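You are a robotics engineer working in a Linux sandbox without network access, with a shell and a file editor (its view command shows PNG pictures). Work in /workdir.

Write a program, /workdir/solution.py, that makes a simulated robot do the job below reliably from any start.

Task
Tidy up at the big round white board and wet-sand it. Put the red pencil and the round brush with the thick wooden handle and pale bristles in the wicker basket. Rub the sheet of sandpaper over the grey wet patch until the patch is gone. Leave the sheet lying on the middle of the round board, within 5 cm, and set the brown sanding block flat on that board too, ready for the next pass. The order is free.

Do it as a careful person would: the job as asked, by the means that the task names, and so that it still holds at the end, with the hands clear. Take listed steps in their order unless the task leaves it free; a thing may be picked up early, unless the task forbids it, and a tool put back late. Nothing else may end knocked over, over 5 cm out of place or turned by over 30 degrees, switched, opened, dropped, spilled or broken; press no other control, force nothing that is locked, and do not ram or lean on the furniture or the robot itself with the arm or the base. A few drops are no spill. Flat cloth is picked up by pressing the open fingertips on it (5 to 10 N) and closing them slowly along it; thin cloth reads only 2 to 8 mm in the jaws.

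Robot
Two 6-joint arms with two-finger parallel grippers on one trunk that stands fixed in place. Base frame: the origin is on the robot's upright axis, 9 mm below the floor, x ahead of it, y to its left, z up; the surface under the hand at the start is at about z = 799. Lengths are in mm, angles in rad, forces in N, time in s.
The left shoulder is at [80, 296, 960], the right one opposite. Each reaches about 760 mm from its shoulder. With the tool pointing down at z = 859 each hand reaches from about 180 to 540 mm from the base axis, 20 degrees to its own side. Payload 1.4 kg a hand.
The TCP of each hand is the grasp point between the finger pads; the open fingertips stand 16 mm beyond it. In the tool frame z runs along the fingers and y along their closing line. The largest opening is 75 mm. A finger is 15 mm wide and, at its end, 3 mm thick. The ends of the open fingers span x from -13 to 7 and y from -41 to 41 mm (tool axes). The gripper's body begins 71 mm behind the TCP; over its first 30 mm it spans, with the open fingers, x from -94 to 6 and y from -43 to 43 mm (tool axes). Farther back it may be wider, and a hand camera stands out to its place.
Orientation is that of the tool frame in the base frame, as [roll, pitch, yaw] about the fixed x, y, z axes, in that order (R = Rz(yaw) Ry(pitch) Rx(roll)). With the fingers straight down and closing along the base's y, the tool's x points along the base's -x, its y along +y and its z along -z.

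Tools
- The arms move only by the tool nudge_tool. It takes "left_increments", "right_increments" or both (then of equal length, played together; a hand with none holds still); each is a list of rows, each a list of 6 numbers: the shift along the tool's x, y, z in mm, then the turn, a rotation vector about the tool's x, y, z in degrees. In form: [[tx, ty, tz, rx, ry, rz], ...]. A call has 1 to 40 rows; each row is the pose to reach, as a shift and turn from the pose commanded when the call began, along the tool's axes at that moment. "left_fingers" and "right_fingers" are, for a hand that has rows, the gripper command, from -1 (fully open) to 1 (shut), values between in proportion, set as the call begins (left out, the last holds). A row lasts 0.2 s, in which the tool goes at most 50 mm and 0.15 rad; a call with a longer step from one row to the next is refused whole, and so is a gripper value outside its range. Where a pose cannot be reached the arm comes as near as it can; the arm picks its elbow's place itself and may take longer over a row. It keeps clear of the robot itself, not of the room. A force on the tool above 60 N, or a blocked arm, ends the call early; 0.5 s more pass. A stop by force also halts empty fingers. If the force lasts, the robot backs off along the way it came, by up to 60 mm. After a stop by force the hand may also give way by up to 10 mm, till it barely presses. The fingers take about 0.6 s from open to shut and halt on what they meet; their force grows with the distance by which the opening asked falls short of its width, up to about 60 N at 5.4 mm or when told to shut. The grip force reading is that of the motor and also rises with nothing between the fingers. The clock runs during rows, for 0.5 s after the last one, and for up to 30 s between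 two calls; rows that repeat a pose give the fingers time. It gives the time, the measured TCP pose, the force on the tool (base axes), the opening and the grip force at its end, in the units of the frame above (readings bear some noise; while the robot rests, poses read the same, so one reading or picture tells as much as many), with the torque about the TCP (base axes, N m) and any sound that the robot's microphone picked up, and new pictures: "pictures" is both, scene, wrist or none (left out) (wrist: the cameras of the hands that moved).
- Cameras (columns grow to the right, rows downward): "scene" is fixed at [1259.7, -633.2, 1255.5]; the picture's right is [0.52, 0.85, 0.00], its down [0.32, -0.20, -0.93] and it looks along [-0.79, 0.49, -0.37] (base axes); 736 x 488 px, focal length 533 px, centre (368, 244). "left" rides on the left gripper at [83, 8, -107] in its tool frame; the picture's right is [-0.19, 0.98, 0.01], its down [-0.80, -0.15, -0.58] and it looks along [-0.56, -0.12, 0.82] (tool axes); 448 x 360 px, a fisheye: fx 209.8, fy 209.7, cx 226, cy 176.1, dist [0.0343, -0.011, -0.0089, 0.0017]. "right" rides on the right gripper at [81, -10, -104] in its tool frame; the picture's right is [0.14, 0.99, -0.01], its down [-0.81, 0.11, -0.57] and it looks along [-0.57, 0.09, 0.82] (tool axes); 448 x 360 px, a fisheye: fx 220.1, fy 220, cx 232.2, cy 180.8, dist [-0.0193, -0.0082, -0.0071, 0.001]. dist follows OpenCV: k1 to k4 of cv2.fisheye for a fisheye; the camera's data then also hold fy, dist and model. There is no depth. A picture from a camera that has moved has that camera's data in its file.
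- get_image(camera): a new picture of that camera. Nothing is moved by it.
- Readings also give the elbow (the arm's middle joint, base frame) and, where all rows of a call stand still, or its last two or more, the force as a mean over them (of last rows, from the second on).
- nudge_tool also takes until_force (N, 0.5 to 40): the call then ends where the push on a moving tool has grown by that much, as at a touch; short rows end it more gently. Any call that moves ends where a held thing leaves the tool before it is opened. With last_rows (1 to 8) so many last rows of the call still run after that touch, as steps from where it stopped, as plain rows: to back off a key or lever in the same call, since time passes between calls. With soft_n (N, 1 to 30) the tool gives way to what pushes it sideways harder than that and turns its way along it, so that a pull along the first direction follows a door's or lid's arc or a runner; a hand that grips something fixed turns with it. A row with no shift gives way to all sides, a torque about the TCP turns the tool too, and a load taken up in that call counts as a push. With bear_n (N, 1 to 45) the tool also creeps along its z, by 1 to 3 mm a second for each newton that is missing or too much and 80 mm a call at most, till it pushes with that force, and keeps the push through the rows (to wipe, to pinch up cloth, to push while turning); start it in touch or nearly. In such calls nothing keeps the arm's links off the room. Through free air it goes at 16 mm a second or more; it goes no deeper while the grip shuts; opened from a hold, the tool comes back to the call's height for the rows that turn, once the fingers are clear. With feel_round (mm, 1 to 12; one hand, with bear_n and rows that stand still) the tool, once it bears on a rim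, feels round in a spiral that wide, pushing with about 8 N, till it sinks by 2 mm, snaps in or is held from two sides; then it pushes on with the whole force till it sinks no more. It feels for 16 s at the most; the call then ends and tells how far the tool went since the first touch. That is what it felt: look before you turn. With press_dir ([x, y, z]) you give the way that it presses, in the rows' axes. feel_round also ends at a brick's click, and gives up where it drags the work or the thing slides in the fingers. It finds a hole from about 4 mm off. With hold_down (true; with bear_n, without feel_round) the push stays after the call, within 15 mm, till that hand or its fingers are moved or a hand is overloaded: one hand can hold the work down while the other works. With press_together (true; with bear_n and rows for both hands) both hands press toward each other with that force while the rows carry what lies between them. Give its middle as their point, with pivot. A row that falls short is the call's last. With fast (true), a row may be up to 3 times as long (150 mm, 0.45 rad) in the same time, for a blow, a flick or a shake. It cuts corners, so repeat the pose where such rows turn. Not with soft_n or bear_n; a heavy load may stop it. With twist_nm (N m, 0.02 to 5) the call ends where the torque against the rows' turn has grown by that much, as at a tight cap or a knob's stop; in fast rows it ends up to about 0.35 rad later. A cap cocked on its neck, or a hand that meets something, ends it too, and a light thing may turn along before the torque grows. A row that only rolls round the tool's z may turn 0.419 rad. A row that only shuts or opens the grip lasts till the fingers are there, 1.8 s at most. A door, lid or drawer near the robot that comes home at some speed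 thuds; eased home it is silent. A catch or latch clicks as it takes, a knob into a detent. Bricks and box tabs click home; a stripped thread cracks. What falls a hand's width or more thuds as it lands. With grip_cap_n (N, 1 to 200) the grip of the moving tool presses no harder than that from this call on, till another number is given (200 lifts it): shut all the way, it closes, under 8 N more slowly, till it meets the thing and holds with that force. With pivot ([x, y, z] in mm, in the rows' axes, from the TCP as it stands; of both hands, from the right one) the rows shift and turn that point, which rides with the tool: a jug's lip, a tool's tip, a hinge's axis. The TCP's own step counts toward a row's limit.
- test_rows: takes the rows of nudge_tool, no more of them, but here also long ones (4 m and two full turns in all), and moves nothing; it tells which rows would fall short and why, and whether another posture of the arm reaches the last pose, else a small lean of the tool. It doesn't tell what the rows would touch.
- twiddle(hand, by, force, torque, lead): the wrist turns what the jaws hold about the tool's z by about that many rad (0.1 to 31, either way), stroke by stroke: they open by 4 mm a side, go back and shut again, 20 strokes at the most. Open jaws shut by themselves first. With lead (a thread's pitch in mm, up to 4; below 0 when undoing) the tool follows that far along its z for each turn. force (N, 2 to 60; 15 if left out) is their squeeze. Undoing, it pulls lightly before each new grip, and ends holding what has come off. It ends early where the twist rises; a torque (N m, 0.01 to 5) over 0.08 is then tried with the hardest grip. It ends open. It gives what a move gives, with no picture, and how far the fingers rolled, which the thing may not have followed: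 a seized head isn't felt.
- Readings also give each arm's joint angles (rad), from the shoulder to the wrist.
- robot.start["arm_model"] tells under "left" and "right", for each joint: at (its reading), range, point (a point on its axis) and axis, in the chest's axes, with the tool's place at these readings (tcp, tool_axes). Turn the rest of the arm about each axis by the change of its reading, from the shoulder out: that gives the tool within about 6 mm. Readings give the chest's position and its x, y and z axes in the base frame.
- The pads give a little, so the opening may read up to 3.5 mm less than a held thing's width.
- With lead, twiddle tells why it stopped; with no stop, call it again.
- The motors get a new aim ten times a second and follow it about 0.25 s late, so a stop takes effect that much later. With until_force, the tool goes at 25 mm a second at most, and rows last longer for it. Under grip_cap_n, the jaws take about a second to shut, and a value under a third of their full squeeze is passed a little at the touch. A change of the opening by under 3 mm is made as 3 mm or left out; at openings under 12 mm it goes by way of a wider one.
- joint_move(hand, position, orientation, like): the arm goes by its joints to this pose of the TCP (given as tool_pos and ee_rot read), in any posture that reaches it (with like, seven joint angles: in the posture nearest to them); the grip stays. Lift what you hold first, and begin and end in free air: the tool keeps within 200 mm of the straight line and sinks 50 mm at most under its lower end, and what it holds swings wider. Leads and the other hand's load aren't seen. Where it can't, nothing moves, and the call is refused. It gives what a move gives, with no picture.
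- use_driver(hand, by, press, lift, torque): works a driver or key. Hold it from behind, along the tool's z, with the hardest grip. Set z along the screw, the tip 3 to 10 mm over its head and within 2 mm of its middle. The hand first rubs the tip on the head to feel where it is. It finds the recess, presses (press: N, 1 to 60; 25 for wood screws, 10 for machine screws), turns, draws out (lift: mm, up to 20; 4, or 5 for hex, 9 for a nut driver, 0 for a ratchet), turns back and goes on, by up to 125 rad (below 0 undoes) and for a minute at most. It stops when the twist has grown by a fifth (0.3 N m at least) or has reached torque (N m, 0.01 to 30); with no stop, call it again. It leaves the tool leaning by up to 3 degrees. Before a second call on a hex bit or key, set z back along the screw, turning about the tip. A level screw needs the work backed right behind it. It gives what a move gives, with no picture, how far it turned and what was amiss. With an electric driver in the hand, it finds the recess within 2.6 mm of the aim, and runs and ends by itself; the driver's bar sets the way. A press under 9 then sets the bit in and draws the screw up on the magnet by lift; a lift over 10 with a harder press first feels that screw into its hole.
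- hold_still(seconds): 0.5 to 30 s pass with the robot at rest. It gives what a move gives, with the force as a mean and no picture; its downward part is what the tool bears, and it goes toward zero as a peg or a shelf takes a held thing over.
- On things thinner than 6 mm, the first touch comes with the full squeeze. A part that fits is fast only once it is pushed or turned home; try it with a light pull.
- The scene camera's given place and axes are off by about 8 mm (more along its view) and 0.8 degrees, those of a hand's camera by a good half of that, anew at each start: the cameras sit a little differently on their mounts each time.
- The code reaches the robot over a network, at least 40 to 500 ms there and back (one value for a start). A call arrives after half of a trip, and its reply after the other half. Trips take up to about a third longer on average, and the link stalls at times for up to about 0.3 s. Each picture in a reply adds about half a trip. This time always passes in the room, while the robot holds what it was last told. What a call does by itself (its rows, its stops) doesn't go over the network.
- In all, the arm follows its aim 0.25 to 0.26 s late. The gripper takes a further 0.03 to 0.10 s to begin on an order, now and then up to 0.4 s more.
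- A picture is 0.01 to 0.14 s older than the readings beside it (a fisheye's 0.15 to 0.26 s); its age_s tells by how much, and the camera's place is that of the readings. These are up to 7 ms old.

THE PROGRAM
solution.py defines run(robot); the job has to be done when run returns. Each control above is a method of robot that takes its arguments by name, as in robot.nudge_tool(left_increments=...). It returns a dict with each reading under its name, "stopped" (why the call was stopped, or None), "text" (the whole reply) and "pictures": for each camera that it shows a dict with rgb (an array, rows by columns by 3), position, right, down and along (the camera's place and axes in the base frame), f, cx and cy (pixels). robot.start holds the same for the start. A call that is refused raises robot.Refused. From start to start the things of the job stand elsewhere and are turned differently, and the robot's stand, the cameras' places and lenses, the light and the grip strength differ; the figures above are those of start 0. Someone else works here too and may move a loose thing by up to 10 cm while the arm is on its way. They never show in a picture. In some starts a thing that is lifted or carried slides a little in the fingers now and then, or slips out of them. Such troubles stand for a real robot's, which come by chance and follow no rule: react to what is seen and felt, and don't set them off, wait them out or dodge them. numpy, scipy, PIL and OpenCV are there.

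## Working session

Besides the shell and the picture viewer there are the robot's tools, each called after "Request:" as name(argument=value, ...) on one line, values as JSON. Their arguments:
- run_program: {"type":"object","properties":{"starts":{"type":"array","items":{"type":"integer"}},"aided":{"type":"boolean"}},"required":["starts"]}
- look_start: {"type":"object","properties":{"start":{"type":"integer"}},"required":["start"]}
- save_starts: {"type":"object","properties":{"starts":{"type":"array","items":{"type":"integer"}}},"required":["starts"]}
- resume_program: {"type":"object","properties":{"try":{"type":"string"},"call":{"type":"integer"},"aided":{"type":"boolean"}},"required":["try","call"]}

Start 0 reads:
t: 0.0
left_tool_pos: [388.1, 224.4, 885.8]
left_ee_rot: [3.136, 0.004, 3.142]
left_contact_force: [0.3, 0.0, 0.5]
left_ft_torque: [0.03, 0.01, -0.04]
left_width: 75.0
left_gripper_force: 0.1
left_joint angles: [0.202, 0.459, 0.0, 1.635, 1.045, 1.578, 0.204]
left_elbow: [193.9, 272.1, 1197.0]
right_tool_pos: [397.6, -299.6, 884.7]
right_ee_rot: [3.135, 0.004, -3.136]
right_contact_force: [-0.9, 0.0, 0.2]
right_ft_torque: [0.0, 0.01, 0.0]
right_width: 75.0
right_gripper_force: 0.0
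right_joint angles: [0.0, 0.466, 0.0, 1.628, 1.044, 1.564, -0.005]
right_elbow: [199.0, -300.0, 1196.0]
chest position: [0.2, 0.0, 960.0]
chest axes: [[1.0, 0.0, 0.0], [0.0, 1.0, 0.0], [0.0, 0.0, 1.0]]
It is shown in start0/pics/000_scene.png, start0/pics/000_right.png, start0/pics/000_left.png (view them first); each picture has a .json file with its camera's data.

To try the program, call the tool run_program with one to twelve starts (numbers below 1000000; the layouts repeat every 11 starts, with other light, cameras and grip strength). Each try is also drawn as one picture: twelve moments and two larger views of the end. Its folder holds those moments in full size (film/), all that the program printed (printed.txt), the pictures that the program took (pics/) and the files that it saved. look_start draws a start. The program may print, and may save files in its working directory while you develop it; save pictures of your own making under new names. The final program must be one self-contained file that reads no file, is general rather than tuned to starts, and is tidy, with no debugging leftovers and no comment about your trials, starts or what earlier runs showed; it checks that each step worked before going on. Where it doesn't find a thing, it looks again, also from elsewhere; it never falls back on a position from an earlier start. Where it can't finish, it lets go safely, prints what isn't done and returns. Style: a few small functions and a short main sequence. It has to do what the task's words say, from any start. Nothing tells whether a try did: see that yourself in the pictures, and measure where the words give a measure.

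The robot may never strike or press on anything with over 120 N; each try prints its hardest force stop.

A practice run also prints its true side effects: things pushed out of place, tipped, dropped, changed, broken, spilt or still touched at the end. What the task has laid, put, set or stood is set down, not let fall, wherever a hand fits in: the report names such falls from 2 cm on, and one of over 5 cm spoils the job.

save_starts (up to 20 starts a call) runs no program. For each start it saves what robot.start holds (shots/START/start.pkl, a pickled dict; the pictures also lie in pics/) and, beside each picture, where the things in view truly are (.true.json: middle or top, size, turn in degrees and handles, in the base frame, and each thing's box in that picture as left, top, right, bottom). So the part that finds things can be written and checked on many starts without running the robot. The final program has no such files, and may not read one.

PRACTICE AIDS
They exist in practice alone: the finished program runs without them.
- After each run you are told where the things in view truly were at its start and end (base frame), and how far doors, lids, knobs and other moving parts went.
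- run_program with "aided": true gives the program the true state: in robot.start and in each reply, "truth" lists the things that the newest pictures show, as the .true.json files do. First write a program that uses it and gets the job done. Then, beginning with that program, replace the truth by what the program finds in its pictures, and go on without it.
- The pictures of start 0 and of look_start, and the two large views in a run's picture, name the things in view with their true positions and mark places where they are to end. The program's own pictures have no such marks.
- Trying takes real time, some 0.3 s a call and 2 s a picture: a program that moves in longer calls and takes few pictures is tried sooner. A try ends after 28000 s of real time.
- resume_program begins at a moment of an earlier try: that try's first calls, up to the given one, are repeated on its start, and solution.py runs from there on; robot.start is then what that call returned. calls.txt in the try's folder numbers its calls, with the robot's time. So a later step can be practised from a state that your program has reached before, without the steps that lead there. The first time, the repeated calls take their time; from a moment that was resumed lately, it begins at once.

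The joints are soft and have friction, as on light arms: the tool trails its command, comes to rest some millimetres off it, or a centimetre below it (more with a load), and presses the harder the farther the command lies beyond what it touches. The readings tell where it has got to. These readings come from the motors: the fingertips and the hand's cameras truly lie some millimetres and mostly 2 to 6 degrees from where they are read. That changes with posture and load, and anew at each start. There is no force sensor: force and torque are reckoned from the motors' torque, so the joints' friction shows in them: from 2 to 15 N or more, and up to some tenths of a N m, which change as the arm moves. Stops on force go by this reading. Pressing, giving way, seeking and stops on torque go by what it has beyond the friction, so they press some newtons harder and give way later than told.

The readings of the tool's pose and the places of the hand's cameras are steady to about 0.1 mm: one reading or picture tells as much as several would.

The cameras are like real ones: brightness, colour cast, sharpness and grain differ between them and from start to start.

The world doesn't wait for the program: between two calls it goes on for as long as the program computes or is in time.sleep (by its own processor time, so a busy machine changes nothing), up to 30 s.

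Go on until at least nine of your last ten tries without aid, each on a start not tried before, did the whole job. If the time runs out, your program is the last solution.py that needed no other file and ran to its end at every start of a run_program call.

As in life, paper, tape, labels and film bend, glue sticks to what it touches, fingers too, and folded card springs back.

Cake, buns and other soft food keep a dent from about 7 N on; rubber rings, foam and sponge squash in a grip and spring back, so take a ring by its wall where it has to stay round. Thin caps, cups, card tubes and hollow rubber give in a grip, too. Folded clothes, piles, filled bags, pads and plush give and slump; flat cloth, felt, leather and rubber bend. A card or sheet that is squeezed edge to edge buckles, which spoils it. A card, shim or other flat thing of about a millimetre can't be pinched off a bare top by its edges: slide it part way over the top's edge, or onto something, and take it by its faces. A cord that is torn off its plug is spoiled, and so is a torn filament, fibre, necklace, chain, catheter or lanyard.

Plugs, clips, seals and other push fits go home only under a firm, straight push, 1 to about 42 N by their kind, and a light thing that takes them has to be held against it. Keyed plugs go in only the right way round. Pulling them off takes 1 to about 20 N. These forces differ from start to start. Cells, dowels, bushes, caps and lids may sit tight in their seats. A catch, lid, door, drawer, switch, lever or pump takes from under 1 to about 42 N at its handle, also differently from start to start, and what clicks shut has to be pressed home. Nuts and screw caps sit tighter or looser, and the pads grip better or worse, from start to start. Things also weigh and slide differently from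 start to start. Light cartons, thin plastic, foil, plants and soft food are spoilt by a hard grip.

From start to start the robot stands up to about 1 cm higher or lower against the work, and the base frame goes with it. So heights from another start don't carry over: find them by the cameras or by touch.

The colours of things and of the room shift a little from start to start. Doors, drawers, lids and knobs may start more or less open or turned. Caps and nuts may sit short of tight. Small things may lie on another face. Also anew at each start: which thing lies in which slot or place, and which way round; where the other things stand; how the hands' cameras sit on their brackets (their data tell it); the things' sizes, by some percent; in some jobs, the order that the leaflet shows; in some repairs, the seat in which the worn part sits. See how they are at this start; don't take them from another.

```bash
cd /workdir && ls -laR . | head -50 && cat start0/pics/*.json; nproc; python3 -c "import cv2, scipy, numpy; print(cv2.__version__, scipy.__version__, numpy.__version__)"
```

```text
.:
total 16
drwxr-xr-x  4 agent agent 4096 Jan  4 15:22 .
drwxr-xr-x 22 root  root  4096 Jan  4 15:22 ..
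drwxr-xr-x  2 agent agent 4096 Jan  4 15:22 pics
drwxr-xr-x  3 agent agent 4096 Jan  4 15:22 start0

./pics:
total 8
drwxr-xr-x 2 agent agent 4096 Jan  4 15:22 .
drwxr-xr-x 4 agent agent 4096 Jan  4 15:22 ..

./start0:
total 12
drwxr-xr-x 3 agent agent 4096 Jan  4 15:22 .
drwxr-xr-x 4 agent agent 4096 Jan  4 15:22 ..
drwxr-xr-x 2 agent agent 4096 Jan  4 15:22 pics

./start0/pics:
total 976
drwxr-xr-x 2 agent agent   4096 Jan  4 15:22 .
drwxr-xr-x 3 agent agent   4096 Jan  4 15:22 ..
-rw-r--r-- 1 agent agent    273 Jan  1  1970 000_left.json
-rw-r--r-- 1 agent agent 284064 Jan  1  1970 000_left.png
-rw-r--r-- 1 agent agent    271 Jan  1  1970 000_right.json
-rw-r--r-- 1 agent agent 211024 Jan  1  1970 000_right.png
-rw-r--r-- 1 agent agent    197 Jan  1  1970 000_scene.json
-rw-r--r-- 1 agent agent 478265 Jan  1  1970 000_scene.png
{"position": [305.9, 232.1, 992.9], "right": [0.1897, 0.9818, -0.0023], "down": [0.8023, -0.1536, 0.5767], "along": [0.5659, -0.1112, -0.8169], "f": 209.8, "cx": 226.0, "cy": 176.1, "fy": 209.7, "dist": [0.0343, -0.011, -0.0089, 0.0017], "model": "fisheye", "age_s": 0.215}{"position": [315.2, -310.8, 988.0], "right": [-0.1487, 0.9889, 0.0114], "down": [0.8091, 0.115, 0.5764], "along": [0.5686, 0.0948, -0.8171], "f": 220.1, "cx": 232.2, "cy": 180.8, "fy": 220.0, "dist": [-0.0193, -0.0082, -0.0071, 0.001], "model": "fisheye", "age_s": 0.22}{"position": [1259.7, -633.2, 1255.5], "right": [0.5248, 0.8512, 0.0], "down": [0.3188, -0.1966, -0.9272], "along": [-0.7892, 0.4866, -0.3746], "f": 533.0, "cx": 368.0, "cy": 244.0, "age_s": 0.057}2
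4.12.0 1.16.1 2.3.5
```

View /workdir/start0/pics/000_scene.png

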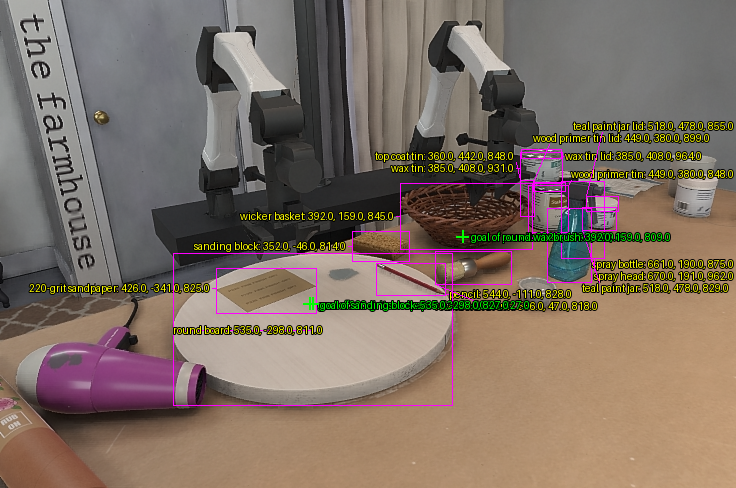

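View /workdir/start0/pics/000_right.png

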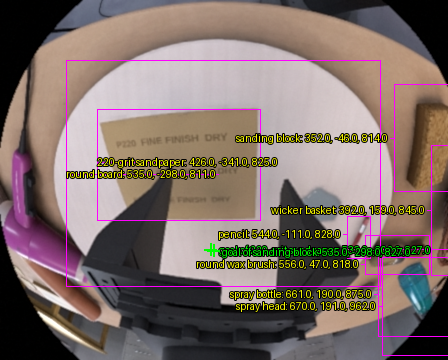

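View /workdir/start0/pics/000_left.png

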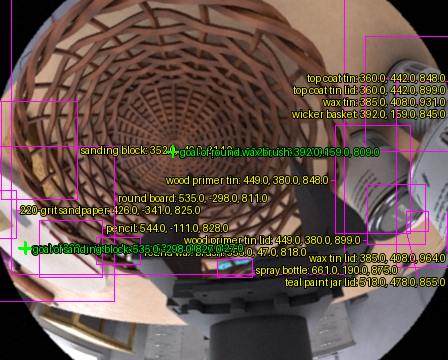

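Request:
save_starts(starts=[0,1,2,3,4,5,6,7,8,9,10,11,12,13,14,15,16,17,18,19])

```text
shots/0: start.pkl, pics/000_scene.true.json, pics/000_right.true.json, pics/000_left.true.json
shots/1: start.pkl, pics/000_scene.true.json, pics/000_right.true.json, pics/000_left.true.json
shots/2: start.pkl, pics/000_scene.true.json, pics/000_right.true.json, pics/000_left.true.json
shots/3: start.pkl, pics/000_scene.true.json, pics/000_right.true.json, pics/000_left.true.json
shots/4: start.pkl, pics/000_scene.true.json, pics/000_right.true.json, pics/000_left.true.json
shots/5: start.pkl, pics/000_scene.true.json, pics/000_right.true.json, pics/000_left.true.json
shots/6: start.pkl, pics/000_scene.true.json, pics/000_right.true.json, pics/000_left.true.json
shots/7: start.pkl, pics/000_scene.true.json, pics/000_right.true.json, pics/000_left.true.json
shots/8: start.pkl, pics/000_scene.true.json, pics/000_right.true.json, pics/000_left.true.json
shots/9: start.pkl, pics/000_scene.true.json, pics/000_right.true.json, pics/000_left.true.json
shots/10: start.pkl, pics/000_scene.true.json, pics/000_right.true.json, pics/000_left.true.json
shots/11: start.pkl, pics/000_scene.true.json, pics/000_right.true.json, pics/000_left.true.json
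shots/12: start.pkl, pics/000_scene.true.json, pics/000_right.true.json, pics/000_left.true.json
shots/13: start.pkl, pics/000_scene.true.json, pics/000_right.true.json, pics/000_left.true.json
shots/14: start.pkl, pics/000_scene.true.json, pics/000_right.true.json, pics/000_left.true.json
shots/15: start.pkl, pics/000_scene.true.json, pics/000_right.true.json, pics/000_left.true.json
shots/16: start.pkl, pics/000_scene.true.json, pics/000_right.true.json, pics/000_left.true.json
shots/17: start.pkl, pics/000_scene.true.json, pics/000_right.true.json, pics/000_left.true.json
shots/18: start.pkl, pics/000_scene.true.json, pics/000_right.true.json, pics/000_left.true.json
shots/19: start.pkl, pics/000_scene.true.json, pics/000_right.true.json, pics/000_left.true.json
```

```bash
cd /workdir && ls -R shots | head -40; cat shots/0/pics/*scene*.true.json
```

```text
shots:
0
1
10
11
12
13
14
15
16
17
18
19
2
3
4
5
6
7
8
9

shots/0:
pics
start.pkl

shots/0/pics:
000_left.json
000_left.png
000_left.true.json
000_right.json
000_right.png
000_right.true.json
000_scene.json
000_scene.png
000_scene.true.json

shots/1:
pics
start.pkl
{"time_s": 0.0, "things": [{"name": "pencil", "centre": [544.0, -111.0, 828.0], "size": [172.0, 8.0, 8.0], "yaw": 9.0, "tilt": 0, "foot_top_z": [824.0, 832.0], "box": [376, 263, 445, 295]}, {"name": "wicker basket", "centre": [392.0, 159.0, 845.0], "size": [286.0, 279.0, 91.0], "yaw": 98.0, "tilt": 0, "foot_top_z": [799.0, 890.0], "box": [400, 183, 532, 249]}, {"name": "round wax brush", "centre": [556.0, 47.0, 818.0], "size": [178.0, 38.0, 38.0], "yaw": -92.0, "tilt": 1, "foot_top_z": [796.0, 839.0], "box": [435, 251, 511, 284]}, {"name": "220-grit sandpaper", "centre": [426.0, -341.0, 825.0], "corners": [[358.0, -281.0, 824.0], [380.0, -420.0, 824.0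], [494.0, -402.0, 824.0], [472.0, -263.0, 824.0]], "top_z": 825.0, "own_corners": [[494.0, -402.0, 824.0], [472.0, -263.0, 824.0], [358.0, -281.0, 824.0], [380.0, -420.0, 824.0]], "lies_open": 1.0, "box": [216, 268, 316, 313]}, {"name": "round board", "centre": [535.0, -298.0, 811.0], "size": [457.0, 457.0, 25.0], "yaw": 95.0, "tilt": 0, "foot_top_z": [799.0, 824.0], "box": [173, 253, 452, 405]}, {"name": "sanding block", "centre": [352.0, -46.0, 814.0], "size": [110.0, 62.0, 30.0], "yaw": -160.0, "tilt": 0, "foot_top_z": [799.0, 829.0], "box": [352, 231, 409, 261]}, {"name": "wood primer tin lid", "centre": [449.0, 380.0, 899.0], "size": [83.0, 83.0, 2.0], "yaw": 53.0, "tilt": 0, "foot_top_z": [898.0, 900.0], "box": [533, 182, 565, 191]}, {"name": "wood primer tin", "centre": [449.0, 380.0, 848.0], "size": [85.0, 85.0, 99.0], "yaw": 53.0, "tilt": 0, "foot_top_z": [799.0, 898.0], "box": [528, 185, 568, 232]}, {"name": "wax tin", "centre": [385.0, 408.0, 931.0], "size": [96.0, 96.0, 62.0], "yaw": 87.0, "tilt": 0, "foot_top_z": [900.0, 962.0], "box": [520, 152, 562, 183]}, {"name": "wax tin lid", "centre": [385.0, 408.0, 964.0], "size": [94.0, 94.0, 2.0], "yaw": 87.0, "tilt": 0, "foot_top_z": [963.0, 965.0], "box": [521, 149, 561, 158]}, {"name": "top coat tin lid", "centre": [360.0, 442.0, 899.0], "size": [83.0, 83.0, 2.0], "yaw": 75.0, "tilt": 0, "foot_top_z": [898.0, 900.0]}, {"name": "top coat tin", "centre": [360.0, 442.0, 848.0], "size": [85.0, 85.0, 99.0], "yaw": 75.0, "tilt": 0, "foot_top_z": [799.0, 898.0], "box": [520, 180, 534, 216]}, {"name": "spray bottle", "centre": [661.0, 190.0, 875.0], "size": [83.0, 61.0, 153.0], "yaw": 95.0, "tilt": 0, "foot_top_z": [799.0, 952.0], "box": [547, 208, 591, 282]}, {"name": "teal paint jar lid", "centre": [518.0, 478.0, 855.0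], "size": [75.0, 75.0, 15.0], "yaw": 108.0, "tilt": 0, "foot_top_z": [848.0, 863.0], "box": [586, 196, 618, 211]}, {"name": "spray head", "centre": [670.0, 191.0, 962.0], "size": [33.0, 75.0, 48.0], "yaw": 95.0, "tilt": 0, "foot_top_z": [938.0, 986.0], "box": [561, 181, 604, 258]}, {"name": "teal paint jar", "centre": [518.0, 478.0, 829.0], "size": [72.0, 72.0, 61.0], "yaw": 108.0, "tilt": 0, "foot_top_z": [799.0, 860.0], "box": [582, 207, 616, 230]}]}
```

```bash
cd /workdir && cat > dump.py <<'E'
import pickle, json, numpy as np
for s in range(20):
    T={}
    for c in ('scene','left','right'):
        for t in json.load(open(f'shots/{s}/pics/000_{c}.true.json'))['things']:
            T[t['name']]=t
    st=pickle.load(open(f'shots/{s}/start.pkl','rb'))
    print('==',s, st['left_tool_pos'], st['right_tool_pos'], st['pictures']['scene']['position'])
    for n in ('round board','pencil','round wax brush','sanding block','wicker basket','220-grit sandpaper','spray bottle'):
        t=T.get(n)
        if t is None: print('  ',n,None); continue
        print('  ',n,t['centre'],t.get('size'),t.get('yaw'),t.get('foot_top_z'),t.get('corners',''))
    if s==0: print(list(T))
st=pickle.load(open('shots/0/start.pkl','rb'))
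for k,v in st.items():
    if k!='pictures': print(k,':',v)
for k,v in st['pictures'].items(): print(k,{a:(b if a!='rgb' else b.shape) for a,b in v.items()})
E
python3 dump.py
```

```text
== 0 [388.1, 224.4, 885.8] [397.6, -299.6, 884.7] [1259.7 -633.2 1255.5]
   round board [535.0, -298.0, 811.0] [457.0, 457.0, 25.0] 95.0 [799.0, 824.0] 
   pencil [544.0, -111.0, 828.0] [172.0, 8.0, 8.0] 9.0 [824.0, 832.0] 
   round wax brush [556.0, 47.0, 818.0] [178.0, 38.0, 38.0] -92.0 [796.0, 839.0] 
   sanding block [352.0, -46.0, 814.0] [110.0, 62.0, 30.0] -160.0 [799.0, 829.0] 
   wicker basket [392.0, 159.0, 845.0] [286.0, 279.0, 91.0] 98.0 [799.0, 890.0] 
   220-grit sandpaper [426.0, -341.0, 825.0] None None None [[358.0, -281.0, 824.0], [380.0, -420.0, 824.0], [494.0, -402.0, 824.0], [472.0, -263.0, 824.0]]
   spray bottle [661.0, 190.0, 875.0] [83.0, 61.0, 153.0] 95.0 [799.0, 952.0] 
['pencil', 'wicker basket', 'round wax brush', '220-grit sandpaper', 'round board', 'sanding block', 'wood primer tin lid', 'wood primer tin', 'wax tin', 'wax tin lid', 'top coat tin lid', 'top coat tin', 'spray bottle', 'teal paint jar lid', 'spray head', 'teal paint jar']
== 1 [397.5, 299.1, 884.9] [187.4, -621.1, 885.9] [1835.4 -695.7 1538.2]
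   round board [476.0, -738.0, 806.0] [457.0, 457.0, 25.0] 84.0 [793.0, 818.0] 
   pencil [495.0, -595.0, 822.0] [172.0, 8.0, 8.0] -2.0 [818.0, 826.0] 
   round wax brush [523.0, -451.0, 812.0] [178.0, 38.0, 38.0] 164.0 [791.0, 833.0] 
   sanding block [336.0, -444.0, 808.0] [110.0, 62.0, 30.0] -179.0 [793.0, 823.0] 
   wicker basket [423.0, -253.0, 839.0] [286.0, 279.0, 91.0] 89.0 [793.0, 884.0] 
   220-grit sandpaper [361.0, -761.0, 819.0] None None None [[306.0, -689.0, 819.0], [301.0, -829.0, 819.0], [416.0, -832.0, 819.0], [421.0, -693.0, 819.0]]
   spray bottle None
== 2 [388.9, 224.4, 885.8] [394.2, -303.0, 884.4] [1340.1 -545.7 1236.7]
   round board [543.0, -313.0, 807.0] [457.0, 457.0, 25.0] 94.0 [795.0, 820.0] 
   pencil [537.0, -139.0, 824.0] [172.0, 8.0, 8.0] -161.0 [820.0, 828.0] 
   round wax brush [604.0, 22.0, 814.0] [178.0, 38.0, 38.0] 84.0 [792.0, 835.0] 
   sanding block [366.0, -49.0, 810.0] [110.0, 62.0, 30.0] 177.0 [795.0, 825.0] 
   wicker basket [406.0, 170.0, 841.0] [286.0, 279.0, 91.0] 103.0 [795.0, 886.0] 
   220-grit sandpaper [433.0, -354.0, 821.0] None None None [[367.0, -292.0, 820.0], [386.0, -431.0, 820.0], [500.0, -416.0, 820.0], [481.0, -277.0, 820.0]]
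   spray bottle [681.0, 173.0, 871.0] [83.0, 61.0, 153.0] 94.0 [795.0, 948.0] 
== 3 [496.1, 297.9, 885.6] [396.7, -297.0, 884.4] [1724.3 -203.3 1287.1]
   round board [453.0, -370.0, 805.0] [457.0, 457.0, 25.0] 89.0 [793.0, 818.0] 
   pencil [463.0, -210.0, 822.0] [172.0, 8.0, 8.0] -11.0 [818.0, 825.0] 
   round wax brush [545.0, -28.0, 811.0] [178.0, 38.0, 38.0] -89.0 [790.0, 833.0] 
   sanding block [269.0, -95.0, 808.0] [110.0, 62.0, 30.0] -1.0 [793.0, 823.0] 
   wicker basket [349.0, 119.0, 838.0] [286.0, 279.0, 91.0] 80.0 [793.0, 884.0] 
   220-grit sandpaper [341.0, -403.0, 818.0] None None None [[279.0, -337.0, 818.0], [287.0, -477.0, 818.0], [402.0, -470.0, 818.0], [394.0, -330.0, 818.0]]
   spray bottle [626.0, 104.0, 869.0] [83.0, 61.0, 153.0] 89.0 [793.0, 946.0] 
== 4 [299.2, 244.2, 884.8] [397.1, -297.1, 884.5] [1370.5  -27.9 1250.7]
   round board [476.0, -355.0, 806.0] [457.0, 457.0, 25.0] 89.0 [794.0, 819.0] 
   pencil [511.0, -191.0, 823.0] [172.0, 8.0, 8.0] 156.0 [819.0, 827.0] 
   round wax brush [565.0, -26.0, 813.0] [178.0, 38.0, 38.0] 79.0 [791.0, 834.0] 
   sanding block [323.0, -84.0, 809.0] [110.0, 62.0, 30.0] 175.0 [794.0, 824.0] 
   wicker basket [367.0, 125.0, 840.0] [286.0, 279.0, 91.0] 87.0 [794.0, 885.0] 
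   220-grit sandpaper [363.0, -387.0, 820.0] None None None [[302.0, -320.0, 819.0], [309.0, -459.0, 819.0], [424.0, -454.0, 819.0], [417.0, -314.0, 819.0]]
   spray bottle [654.0, 117.0, 870.0] [83.0, 61.0, 153.0] 89.0 [794.0, 947.0] 
== 5 [306.4, 300.7, 885.2] [397.6, -297.5, 884.0] [1403.3 -411.6 1238.5]
   round board [496.0, -388.0, 812.0] [457.0, 457.0, 25.0] 86.0 [799.0, 824.0] 
   pencil [522.0, -239.0, 828.0] [172.0, 8.0, 8.0] -146.0 [824.0, 832.0] 
   round wax brush [609.0, -40.0, 818.0] [178.0, 38.0, 38.0] 79.0 [797.0, 839.0] 
   sanding block [350.0, -110.0, 814.0] [110.0, 62.0, 30.0] 166.0 [799.0, 829.0] 
   wicker basket [427.0, 73.0, 845.0] [286.0, 279.0, 91.0] 96.0 [799.0, 890.0] 
   220-grit sandpaper [381.0, -415.0, 825.0] None None None [[324.0, -345.0, 825.0], [324.0, -485.0, 825.0], [439.0, -484.0, 825.0], [439.0, -344.0, 825.0]]
   spray bottle None
== 6 [386.9, 222.7, 885.5] [397.5, -298.8, 884.3] [1267.7 -645.9 1212.4]
   round board [513.0, -319.0, 802.0] [457.0, 457.0, 25.0] 91.0 [790.0, 815.0] 
   pencil [514.0, -154.0, 819.0] [172.0, 8.0, 8.0] 26.0 [815.0, 822.0] 
   round wax brush [581.0, 44.0, 808.0] [178.0, 38.0, 38.0] 103.0 [787.0, 829.0] 
   sanding block [305.0, -33.0, 805.0] [110.0, 62.0, 30.0] 21.0 [790.0, 820.0] 
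   wicker basket [392.0, 181.0, 835.0] [286.0, 279.0, 91.0] 89.0 [790.0, 881.0] 
   220-grit sandpaper [402.0, -355.0, 815.0] None None None [[338.0, -290.0, 815.0], [350.0, -429.0, 815.0], [465.0, -420.0, 815.0], [453.0, -280.0, 815.0]]
   spray bottle [675.0, 158.0, 866.0] [83.0, 61.0, 153.0] 91.0 [790.0, 943.0] 
== 7 [497.8, 299.3, 885.5] [397.3, -298.9, 883.8] [1346.2  225.2 1177.8]
   round board [499.0, -306.0, 809.0] [457.0, 457.0, 25.0] 92.0 [797.0, 822.0] 
   pencil [504.0, -128.0, 825.0] [172.0, 8.0, 8.0] 24.0 [822.0, 829.0] 
   round wax brush [572.0, 26.0, 815.0] [178.0, 38.0, 38.0] -97.0 [794.0, 836.0] 
   sanding block [329.0, -52.0, 812.0] [110.0, 62.0, 30.0] -173.0 [797.0, 827.0] 
   wicker basket [348.0, 150.0, 842.0] [286.0, 279.0, 91.0] -12.0 [797.0, 888.0] 
   220-grit sandpaper [387.0, -343.0, 822.0] None None None [[323.0, -280.0, 822.0], [337.0, -419.0, 822.0], [452.0, -407.0, 822.0], [437.0, -268.0, 822.0]]
   spray bottle [651.0, 175.0, 873.0] [83.0, 61.0, 153.0] 92.0 [797.0, 950.0] 
== 8 [396.9, 300.4, 884.9] [187.9, -627.7, 881.8] [  392.6 -1221.6  1434.5]
   round board [451.0, -551.0, 801.0] [457.0, 457.0, 25.0] 86.0 [789.0, 814.0] 
   pencil [459.0, -381.0, 818.0] [172.0, 8.0, 8.0] -23.0 [814.0, 822.0] 
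   round wax brush [566.0, -248.0, 808.0] [178.0, 38.0, 38.0] 89.0 [786.0, 829.0] 
   sanding block [319.0, -255.0, 804.0] [110.0, 62.0, 30.0] 172.0 [789.0, 819.0] 
   wicker basket [378.0, -51.0, 835.0] [286.0, 279.0, 91.0] 79.0 [789.0, 880.0] 
   220-grit sandpaper [336.0, -577.0, 815.0] None None None [[279.0, -507.0, 814.0], [278.0, -647.0, 814.0], [393.0, -647.0, 814.0], [394.0, -507.0, 814.0]]
   spray bottle None
== 9 [497.9, 303.0, 873.1] [397.2, -300.8, 884.4] [1392.2 -103.3 1395.1]
   round board [566.0, -245.0, 806.0] [457.0, 457.0, 25.0] 96.0 [793.0, 818.0] 
   pencil [553.0, -103.0, 822.0] [172.0, 8.0, 8.0] -176.0 [818.0, 826.0] 
   round wax brush [612.0, 98.0, 812.0] [178.0, 38.0, 38.0] 79.0 [791.0, 833.0] 
   sanding block [359.0, 1.0, 808.0] [110.0, 62.0, 30.0] -160.0 [793.0, 823.0] 
   wicker basket [414.0, 211.0, 839.0] [286.0, 279.0, 91.0] 95.0 [793.0, 885.0] 
   220-grit sandpaper [458.0, -290.0, 819.0] None None None [[389.0, -231.0, 819.0], [413.0, -369.0, 819.0], [526.0, -350.0, 819.0], [503.0, -212.0, 819.0]]
   spray bottle [685.0, 245.0, 870.0] [83.0, 61.0, 153.0] 96.0 [793.0, 946.0] 
== 10 [387.6, 224.2, 889.0] [398.2, -297.7, 887.2] [1366.4 -315.4 1138.2]
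   round board [433.0, -367.0, 793.0] [457.0, 457.0, 25.0] 84.0 [781.0, 806.0] 
   pencil [445.0, -217.0, 810.0] [172.0, 8.0, 8.0] 4.0 [806.0, 813.0] 
   round wax brush [532.0, -43.0, 799.0] [178.0, 38.0, 38.0] 78.0 [778.0, 820.0] 
   sanding block [297.0, -97.0, 796.0] [110.0, 62.0, 30.0] 168.0 [781.0, 811.0] 
   wicker basket [382.0, 117.0, 826.0] [286.0, 279.0, 91.0] 6.0 [781.0, 872.0] 
   220-grit sandpaper [318.0, -390.0, 806.0] None None None [[262.0, -319.0, 806.0], [259.0, -459.0, 806.0], [374.0, -462.0, 806.0], [377.0, -322.0, 806.0]]
   spray bottle [646.0, 90.0, 857.0] [83.0, 61.0, 153.0] 84.0 [781.0, 934.0] 
== 11 [388.0, 224.6, 885.6] [397.7, -299.3, 884.8] [1772.   -82.2 1262.6]
   round board [535.0, -298.0, 811.0] [457.0, 457.0, 25.0] 95.0 [799.0, 824.0] 
   pencil [544.0, -111.0, 828.0] [172.0, 8.0, 8.0] 9.0 [824.0, 832.0] 
   round wax brush [556.0, 47.0, 818.0] [178.0, 38.0, 38.0] -92.0 [796.0, 839.0] 
   sanding block [352.0, -46.0, 814.0] [110.0, 62.0, 30.0] -160.0 [799.0, 829.0] 
   wicker basket [392.0, 159.0, 845.0] [286.0, 279.0, 91.0] 98.0 [799.0, 890.0] 
   220-grit sandpaper [426.0, -341.0, 825.0] None None None [[358.0, -281.0, 824.0], [380.0, -420.0, 824.0], [494.0, -402.0, 824.0], [472.0, -263.0, 824.0]]
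   spray bottle [661.0, 190.0, 875.0] [83.0, 61.0, 153.0] 95.0 [799.0, 952.0] 
== 12 [397.7, 299.9, 885.6] [189.4, -628.8, 890.4] [1800.1 -964.1 1344.6]
   round board [476.0, -738.0, 806.0] [457.0, 457.0, 25.0] 84.0 [793.0, 818.0] 
   pencil [495.0, -595.0, 822.0] [172.0, 8.0, 8.0] -2.0 [818.0, 826.0] 
   round wax brush [523.0, -451.0, 812.0] [178.0, 38.0, 38.0] 164.0 [791.0, 833.0] 
   sanding block [336.0, -444.0, 808.0] [110.0, 62.0, 30.0] -179.0 [793.0, 823.0] 
   wicker basket [423.0, -253.0, 839.0] [286.0, 279.0, 91.0] 89.0 [793.0, 884.0] 
   220-grit sandpaper [361.0, -761.0, 819.0] None None None [[306.0, -689.0, 819.0], [301.0, -829.0, 819.0], [416.0, -832.0, 819.0], [421.0, -693.0, 819.0]]
   spray bottle None
== 13 [388.8, 224.5, 885.8] [394.2, -303.2, 884.3] [1399.3  -33.  1378.1]
   round board [543.0, -313.0, 807.0] [457.0, 457.0, 25.0] 94.0 [795.0, 820.0] 
   pencil [537.0, -139.0, 824.0] [172.0, 8.0, 8.0] -161.0 [820.0, 828.0] 
   round wax brush [604.0, 22.0, 814.0] [178.0, 38.0, 38.0] 84.0 [792.0, 835.0] 
   sanding block [366.0, -49.0, 810.0] [110.0, 62.0, 30.0] 177.0 [795.0, 825.0] 
   wicker basket [406.0, 170.0, 841.0] [286.0, 279.0, 91.0] 103.0 [795.0, 886.0] 
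   220-grit sandpaper [433.0, -354.0, 821.0] None None None [[367.0, -292.0, 820.0], [386.0, -431.0, 820.0], [500.0, -416.0, 820.0], [481.0, -277.0, 820.0]]
   spray bottle [681.0, 173.0, 871.0] [83.0, 61.0, 153.0] 94.0 [795.0, 948.0] 
== 14 [496.3, 301.0, 885.0] [396.6, -296.9, 884.5] [1375.    -4.5 1210.5]
   round board [453.0, -370.0, 805.0] [457.0, 457.0, 25.0] 89.0 [793.0, 818.0] 
   pencil [463.0, -210.0, 822.0] [172.0, 8.0, 8.0] -11.0 [818.0, 825.0] 
   round wax brush [545.0, -28.0, 811.0] [178.0, 38.0, 38.0] -89.0 [790.0, 833.0] 
   sanding block [269.0, -95.0, 808.0] [110.0, 62.0, 30.0] -1.0 [793.0, 823.0] 
   wicker basket [349.0, 119.0, 838.0] [286.0, 279.0, 91.0] 80.0 [793.0, 884.0] 
   220-grit sandpaper [341.0, -403.0, 818.0] None None None [[279.0, -337.0, 818.0], [287.0, -477.0, 818.0], [402.0, -470.0, 818.0], [394.0, -330.0, 818.0]]
   spray bottle [626.0, 104.0, 869.0] [83.0, 61.0, 153.0] 89.0 [793.0, 946.0] 
== 15 [299.3, 244.2, 885.5] [397.8, -301.2, 884.8] [1225.   375.4 1228.8]
   round board [476.0, -355.0, 806.0] [457.0, 457.0, 25.0] 89.0 [794.0, 819.0] 
   pencil [511.0, -191.0, 823.0] [172.0, 8.0, 8.0] 156.0 [819.0, 827.0] 
   round wax brush [565.0, -26.0, 813.0] [178.0, 38.0, 38.0] 79.0 [791.0, 834.0] 
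   sanding block [323.0, -84.0, 809.0] [110.0, 62.0, 30.0] 175.0 [794.0, 824.0] 
   wicker basket [367.0, 125.0, 840.0] [286.0, 279.0, 91.0] 87.0 [794.0, 885.0] 
   220-grit sandpaper [363.0, -387.0, 820.0] None None None [[302.0, -320.0, 819.0], [309.0, -459.0, 819.0], [424.0, -454.0, 819.0], [417.0, -314.0, 819.0]]
   spray bottle [654.0, 117.0, 870.0] [83.0, 61.0, 153.0] 89.0 [794.0, 947.0] 
== 16 [305.5, 299.5, 884.8] [397.6, -297.2, 884.3] [1380.9  148.  1253.3]
   round board [496.0, -388.0, 812.0] [457.0, 457.0, 25.0] 86.0 [799.0, 824.0] 
   pencil [522.0, -239.0, 828.0] [172.0, 8.0, 8.0] -146.0 [824.0, 832.0] 
   round wax brush [609.0, -40.0, 818.0] [178.0, 38.0, 38.0] 79.0 [797.0, 839.0] 
   sanding block [350.0, -110.0, 814.0] [110.0, 62.0, 30.0] 166.0 [799.0, 829.0] 
   wicker basket [427.0, 73.0, 845.0] [286.0, 279.0, 91.0] 96.0 [799.0, 890.0] 
   220-grit sandpaper [381.0, -415.0, 825.0] None None None [[324.0, -345.0, 825.0], [324.0, -485.0, 825.0], [439.0, -484.0, 825.0], [439.0, -344.0, 825.0]]
   spray bottle None
== 17 [386.9, 222.4, 885.9] [397.6, -298.8, 884.3] [1402.3   26.2 1276.3]
   round board [513.0, -319.0, 802.0] [457.0, 457.0, 25.0] 91.0 [790.0, 815.0] 
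   pencil [514.0, -154.0, 819.0] [172.0, 8.0, 8.0] 26.0 [815.0, 822.0] 
   round wax brush [581.0, 44.0, 808.0] [178.0, 38.0, 38.0] 103.0 [787.0, 829.0] 
   sanding block [305.0, -33.0, 805.0] [110.0, 62.0, 30.0] 21.0 [790.0, 820.0] 
   wicker basket [392.0, 181.0, 835.0] [286.0, 279.0, 91.0] 89.0 [790.0, 881.0] 
   220-grit sandpaper [402.0, -355.0, 815.0] None None None [[338.0, -290.0, 815.0], [350.0, -429.0, 815.0], [465.0, -420.0, 815.0], [453.0, -280.0, 815.0]]
   spray bottle [675.0, 158.0, 866.0] [83.0, 61.0, 153.0] 91.0 [790.0, 943.0] 
== 18 [497.6, 299.4, 886.7] [397.5, -298.8, 883.8] [1316.6  242.  1277.1]
   round board [499.0, -306.0, 809.0] [457.0, 457.0, 25.0] 92.0 [797.0, 822.0] 
   pencil [504.0, -128.0, 825.0] [172.0, 8.0, 8.0] 24.0 [822.0, 829.0] 
   round wax brush [572.0, 26.0, 815.0] [178.0, 38.0, 38.0] -97.0 [794.0, 836.0] 
   sanding block [329.0, -52.0, 812.0] [110.0, 62.0, 30.0] -173.0 [797.0, 827.0] 
   wicker basket [348.0, 150.0, 842.0] [286.0, 279.0, 91.0] -12.0 [797.0, 888.0] 
   220-grit sandpaper [387.0, -343.0, 822.0] None None None [[323.0, -280.0, 822.0], [337.0, -419.0, 822.0], [452.0, -407.0, 822.0], [437.0, -268.0, 822.0]]
   spray bottle [651.0, 175.0, 873.0] [83.0, 61.0, 153.0] 92.0 [797.0, 950.0] 
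== 19 [396.6, 297.6, 885.2] [187.9, -627.7, 881.8] [1414.5 -131.7 1412.3]
   round board [451.0, -551.0, 801.0] [457.0, 457.0, 25.0] 86.0 [789.0, 814.0] 
   pencil [459.0, -381.0, 818.0] [172.0, 8.0, 8.0] -23.0 [814.0, 822.0] 
   round wax brush [566.0, -248.0, 808.0] [178.0, 38.0, 38.0] 89.0 [786.0, 829.0] 
   sanding block [319.0, -255.0, 804.0] [110.0, 62.0, 30.0] 172.0 [789.0, 819.0] 
   wicker basket [378.0, -51.0, 835.0] [286.0, 279.0, 91.0] 79.0 [789.0, 880.0] 
   220-grit sandpaper [336.0, -577.0, 815.0] None None None [[279.0, -507.0, 814.0], [278.0, -647.0, 814.0], [393.0, -647.0, 814.0], [394.0, -507.0, 814.0]]
   spray bottle None
stopped : None
text : t: 0.0
left_tool_pos: [388.1, 224.4, 885.8]
left_ee_rot: [3.136, 0.004, 3.142]
left_contact_force: [0.3, 0.0, 0.5]
left_ft_torque: [0.03, 0.01, -0.04]
left_width: 75.0
left_gripper_force: 0.1
left_joint angles: [0.202, 0.459, 0.0, 1.635, 1.045, 1.578, 0.204]
left_elbow: [193.9, 272.1, 1197.0]
right_tool_pos: [397.6, -299.6, 884.7]
right_ee_rot: [3.135, 0.004, -3.136]
right_contact_force: [-0.9, 0.0, 0.2]
right_ft_torque: [0.0, 0.01, 0.0]
right_width: 75.0
right_gripper_force: 0.0
right_joint angles: [0.0, 0.466, 0.0, 1.628, 1.044, 1.564, -0.005]
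right_elbow: [199.0, -300.0, 1196.0]
chest position: [0.2, 0.0, 960.0]
chest axes: [[1.0, 0.0, 0.0], [0.0, 1.0, 0.0], [0.0, 0.0, 1.0]]
t : 0.0
left_tool_pos : [388.1, 224.4, 885.8]
left_ee_rot : [3.136, 0.004, 3.142]
left_contact_force : [0.3, 0.0, 0.5]
left_ft_torque : [0.03, 0.01, -0.04]
left_width : 75.0
left_gripper_force : 0.1
left_joint angles : [0.202, 0.459, 0.0, 1.635, 1.045, 1.578, 0.204]
left_elbow : [193.9, 272.1, 1197.0]
right_tool_pos : [397.6, -299.6, 884.7]
right_ee_rot : [3.135, 0.004, -3.136]
right_contact_force : [-0.9, 0.0, 0.2]
right_ft_torque : [0.0, 0.01, 0.0]
right_width : 75.0
right_gripper_force : 0.0
right_joint angles : [0.0, 0.466, 0.0, 1.628, 1.044, 1.564, -0.005]
right_elbow : [199.0, -300.0, 1196.0]
chest position : [0.2, 0.0, 960.0]
chest axes : [[1.0, 0.0, 0.0], [0.0, 1.0, 0.0], [0.0, 0.0, 1.0]]
arm_model : {'left': {'at': [0.20316, 0.4585, 0.0, 1.63572, 1.04475, 1.57708, 0.20351], 'range': [[-2.58309, 3.01942], [-1.53589, 2.05949], [0.0, 0.0], [0.03491, 3.05433], [-1.53589, 1.53589], [0.03491, 3.10669], [-2.05949, 2.05949]], 'point': [[60.0, 300.0, -40.9], [79.6, 295.9, 0.0], [79.6, 295.9, 0.0], [194.0, 272.4, 236.7], [431.2, 223.5, 166.2], [470.1, 215.5, 92.3], [431.6, 223.7, 56.9]], 'axis': [[0.0, 0.0, -1.0], [0.2018, 0.9794, 0.0], [0.0, 0.0, 0.0], [0.2018, 0.9794, 0.0], [0.2018, 0.9794, 0.0], [0.9794, -0.2018, 0.0026], [-0.0039, -0.0057, 1.0]], 'slides': [False, False, False, False, False, False, False], 'tcp': [388.1, 224.4, -74.2], 'tool_axes': [[-1.0, -0.0003, -0.0039], [-0.0003, 1.0, 0.0057], [0.0039, 0.0057, -1.0]]}, 'right': {'at': [-0.0007, 0.46653, 0.0, 1.62839, 1.04371, 1.56416, -0.00593], 'range': [[-2.58309, 3.01942], [-1.53589, 2.05949], [0.0, 0.0], [0.03491, 3.05433], [-1.53589, 1.53589], [0.03491, 3.10669], [-2.05949, 2.05949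]], 'point': [[60.0, -300.0, -40.9], [80.0, -300.0, 0.0], [80.0, -300.0, 0.0], [198.7, -300.1, 235.8], [440.9, -300.3, 165.1], [480.6, -300.3, 91.3], [441.2, -300.0, 55.8]], 'axis': [[0.0, 0.0, 1.0], [0.0007, 1.0, 0.0], [0.0, 0.0, 0.0], [0.0007, 1.0, 0.0], [0.0007, 1.0, 0.0], [-1.0, 0.0007, -0.0031], [0.0031, 0.0067, -1.0]], 'slides': [False, False, False, False, False, False, False], 'tcp': [397.6, -299.4, -75.3], 'tool_axes': [[-1.0, -0.0051, -0.0031], [-0.0052, 1.0, 0.0067], [0.0031, 0.0067, -1.0]]}}
scene {'position': array([1259.7, -633.2, 1255.5]), 'right': array([0.5248, 0.8512, 0.    ]), 'down': array([ 0.3188, -0.1966, -0.9272]), 'along': array([-0.7892,  0.4866, -0.3746]), 'f': 533.0, 'cx': 368.0, 'cy': 244.0, 'age_s': 0.057, 'rgb': (488, 736, 3)}
right {'position': array([ 315.2, -310.8,  988. ]), 'right': array([-0.1487,  0.9889,  0.0114]), 'down': array([0.8091, 0.115 , 0.5764]), 'along': array([ 0.5686,  0.0948, -0.8171]), 'f': 220.1, 'cx': 232.2, 'cy': 180.8, 'fy': 220.0, 'dist': array([-0.0193, -0.0082, -0.0071,  0.001 ]), 'model': 'fisheye', 'age_s': 0.22, 'rgb': (360, 448, 3)}
left {'position': array([305.9, 232.1, 992.9]), 'right': array([ 0.1897,  0.9818, -0.0023]), 'down': array([ 0.8023, -0.1536,  0.5767]), 'along': array([ 0.5659, -0.1112, -0.8169]), 'f': 209.8, 'cx': 226.0, 'cy': 176.1, 'fy': 209.7, 'dist': array([ 0.0343, -0.011 , -0.0089,  0.0017]), 'model': 'fisheye', 'age_s': 0.215, 'rgb': (360, 448, 3)}
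```

```bash
cd /workdir && mkdir -p my && cat > mont.py <<'E'
import pickle, numpy as np, cv2
def mont(ims,n):
    while len(ims)%n: ims.append(np.zeros_like(ims[0]))
    return np.vstack([np.hstack(ims[i:i+n]) for i in range(0,len(ims),n)])
if __name__=='__main__':
    S=[pickle.load(open(f'shots/{s}/start.pkl','rb')) for s in range(12)]
    cv2.imwrite('my/scA.png',mont([s['pictures']['scene']['rgb'][:,:,::-1] for s in S[:6]],2))
    cv2.imwrite('my/scB.png',mont([s['pictures']['scene']['rgb'][:,:,::-1] for s in S[6:]],2))
    cv2.imwrite('my/r.png',mont([s['pictures']['right']['rgb'][:,:,::-1] for s in S],4))
    cv2.imwrite('my/l.png',mont([s['pictures']['left']['rgb'][:,:,::-1] for s in S],4))
E
python3 mont.py
```

```text
(no output)
```

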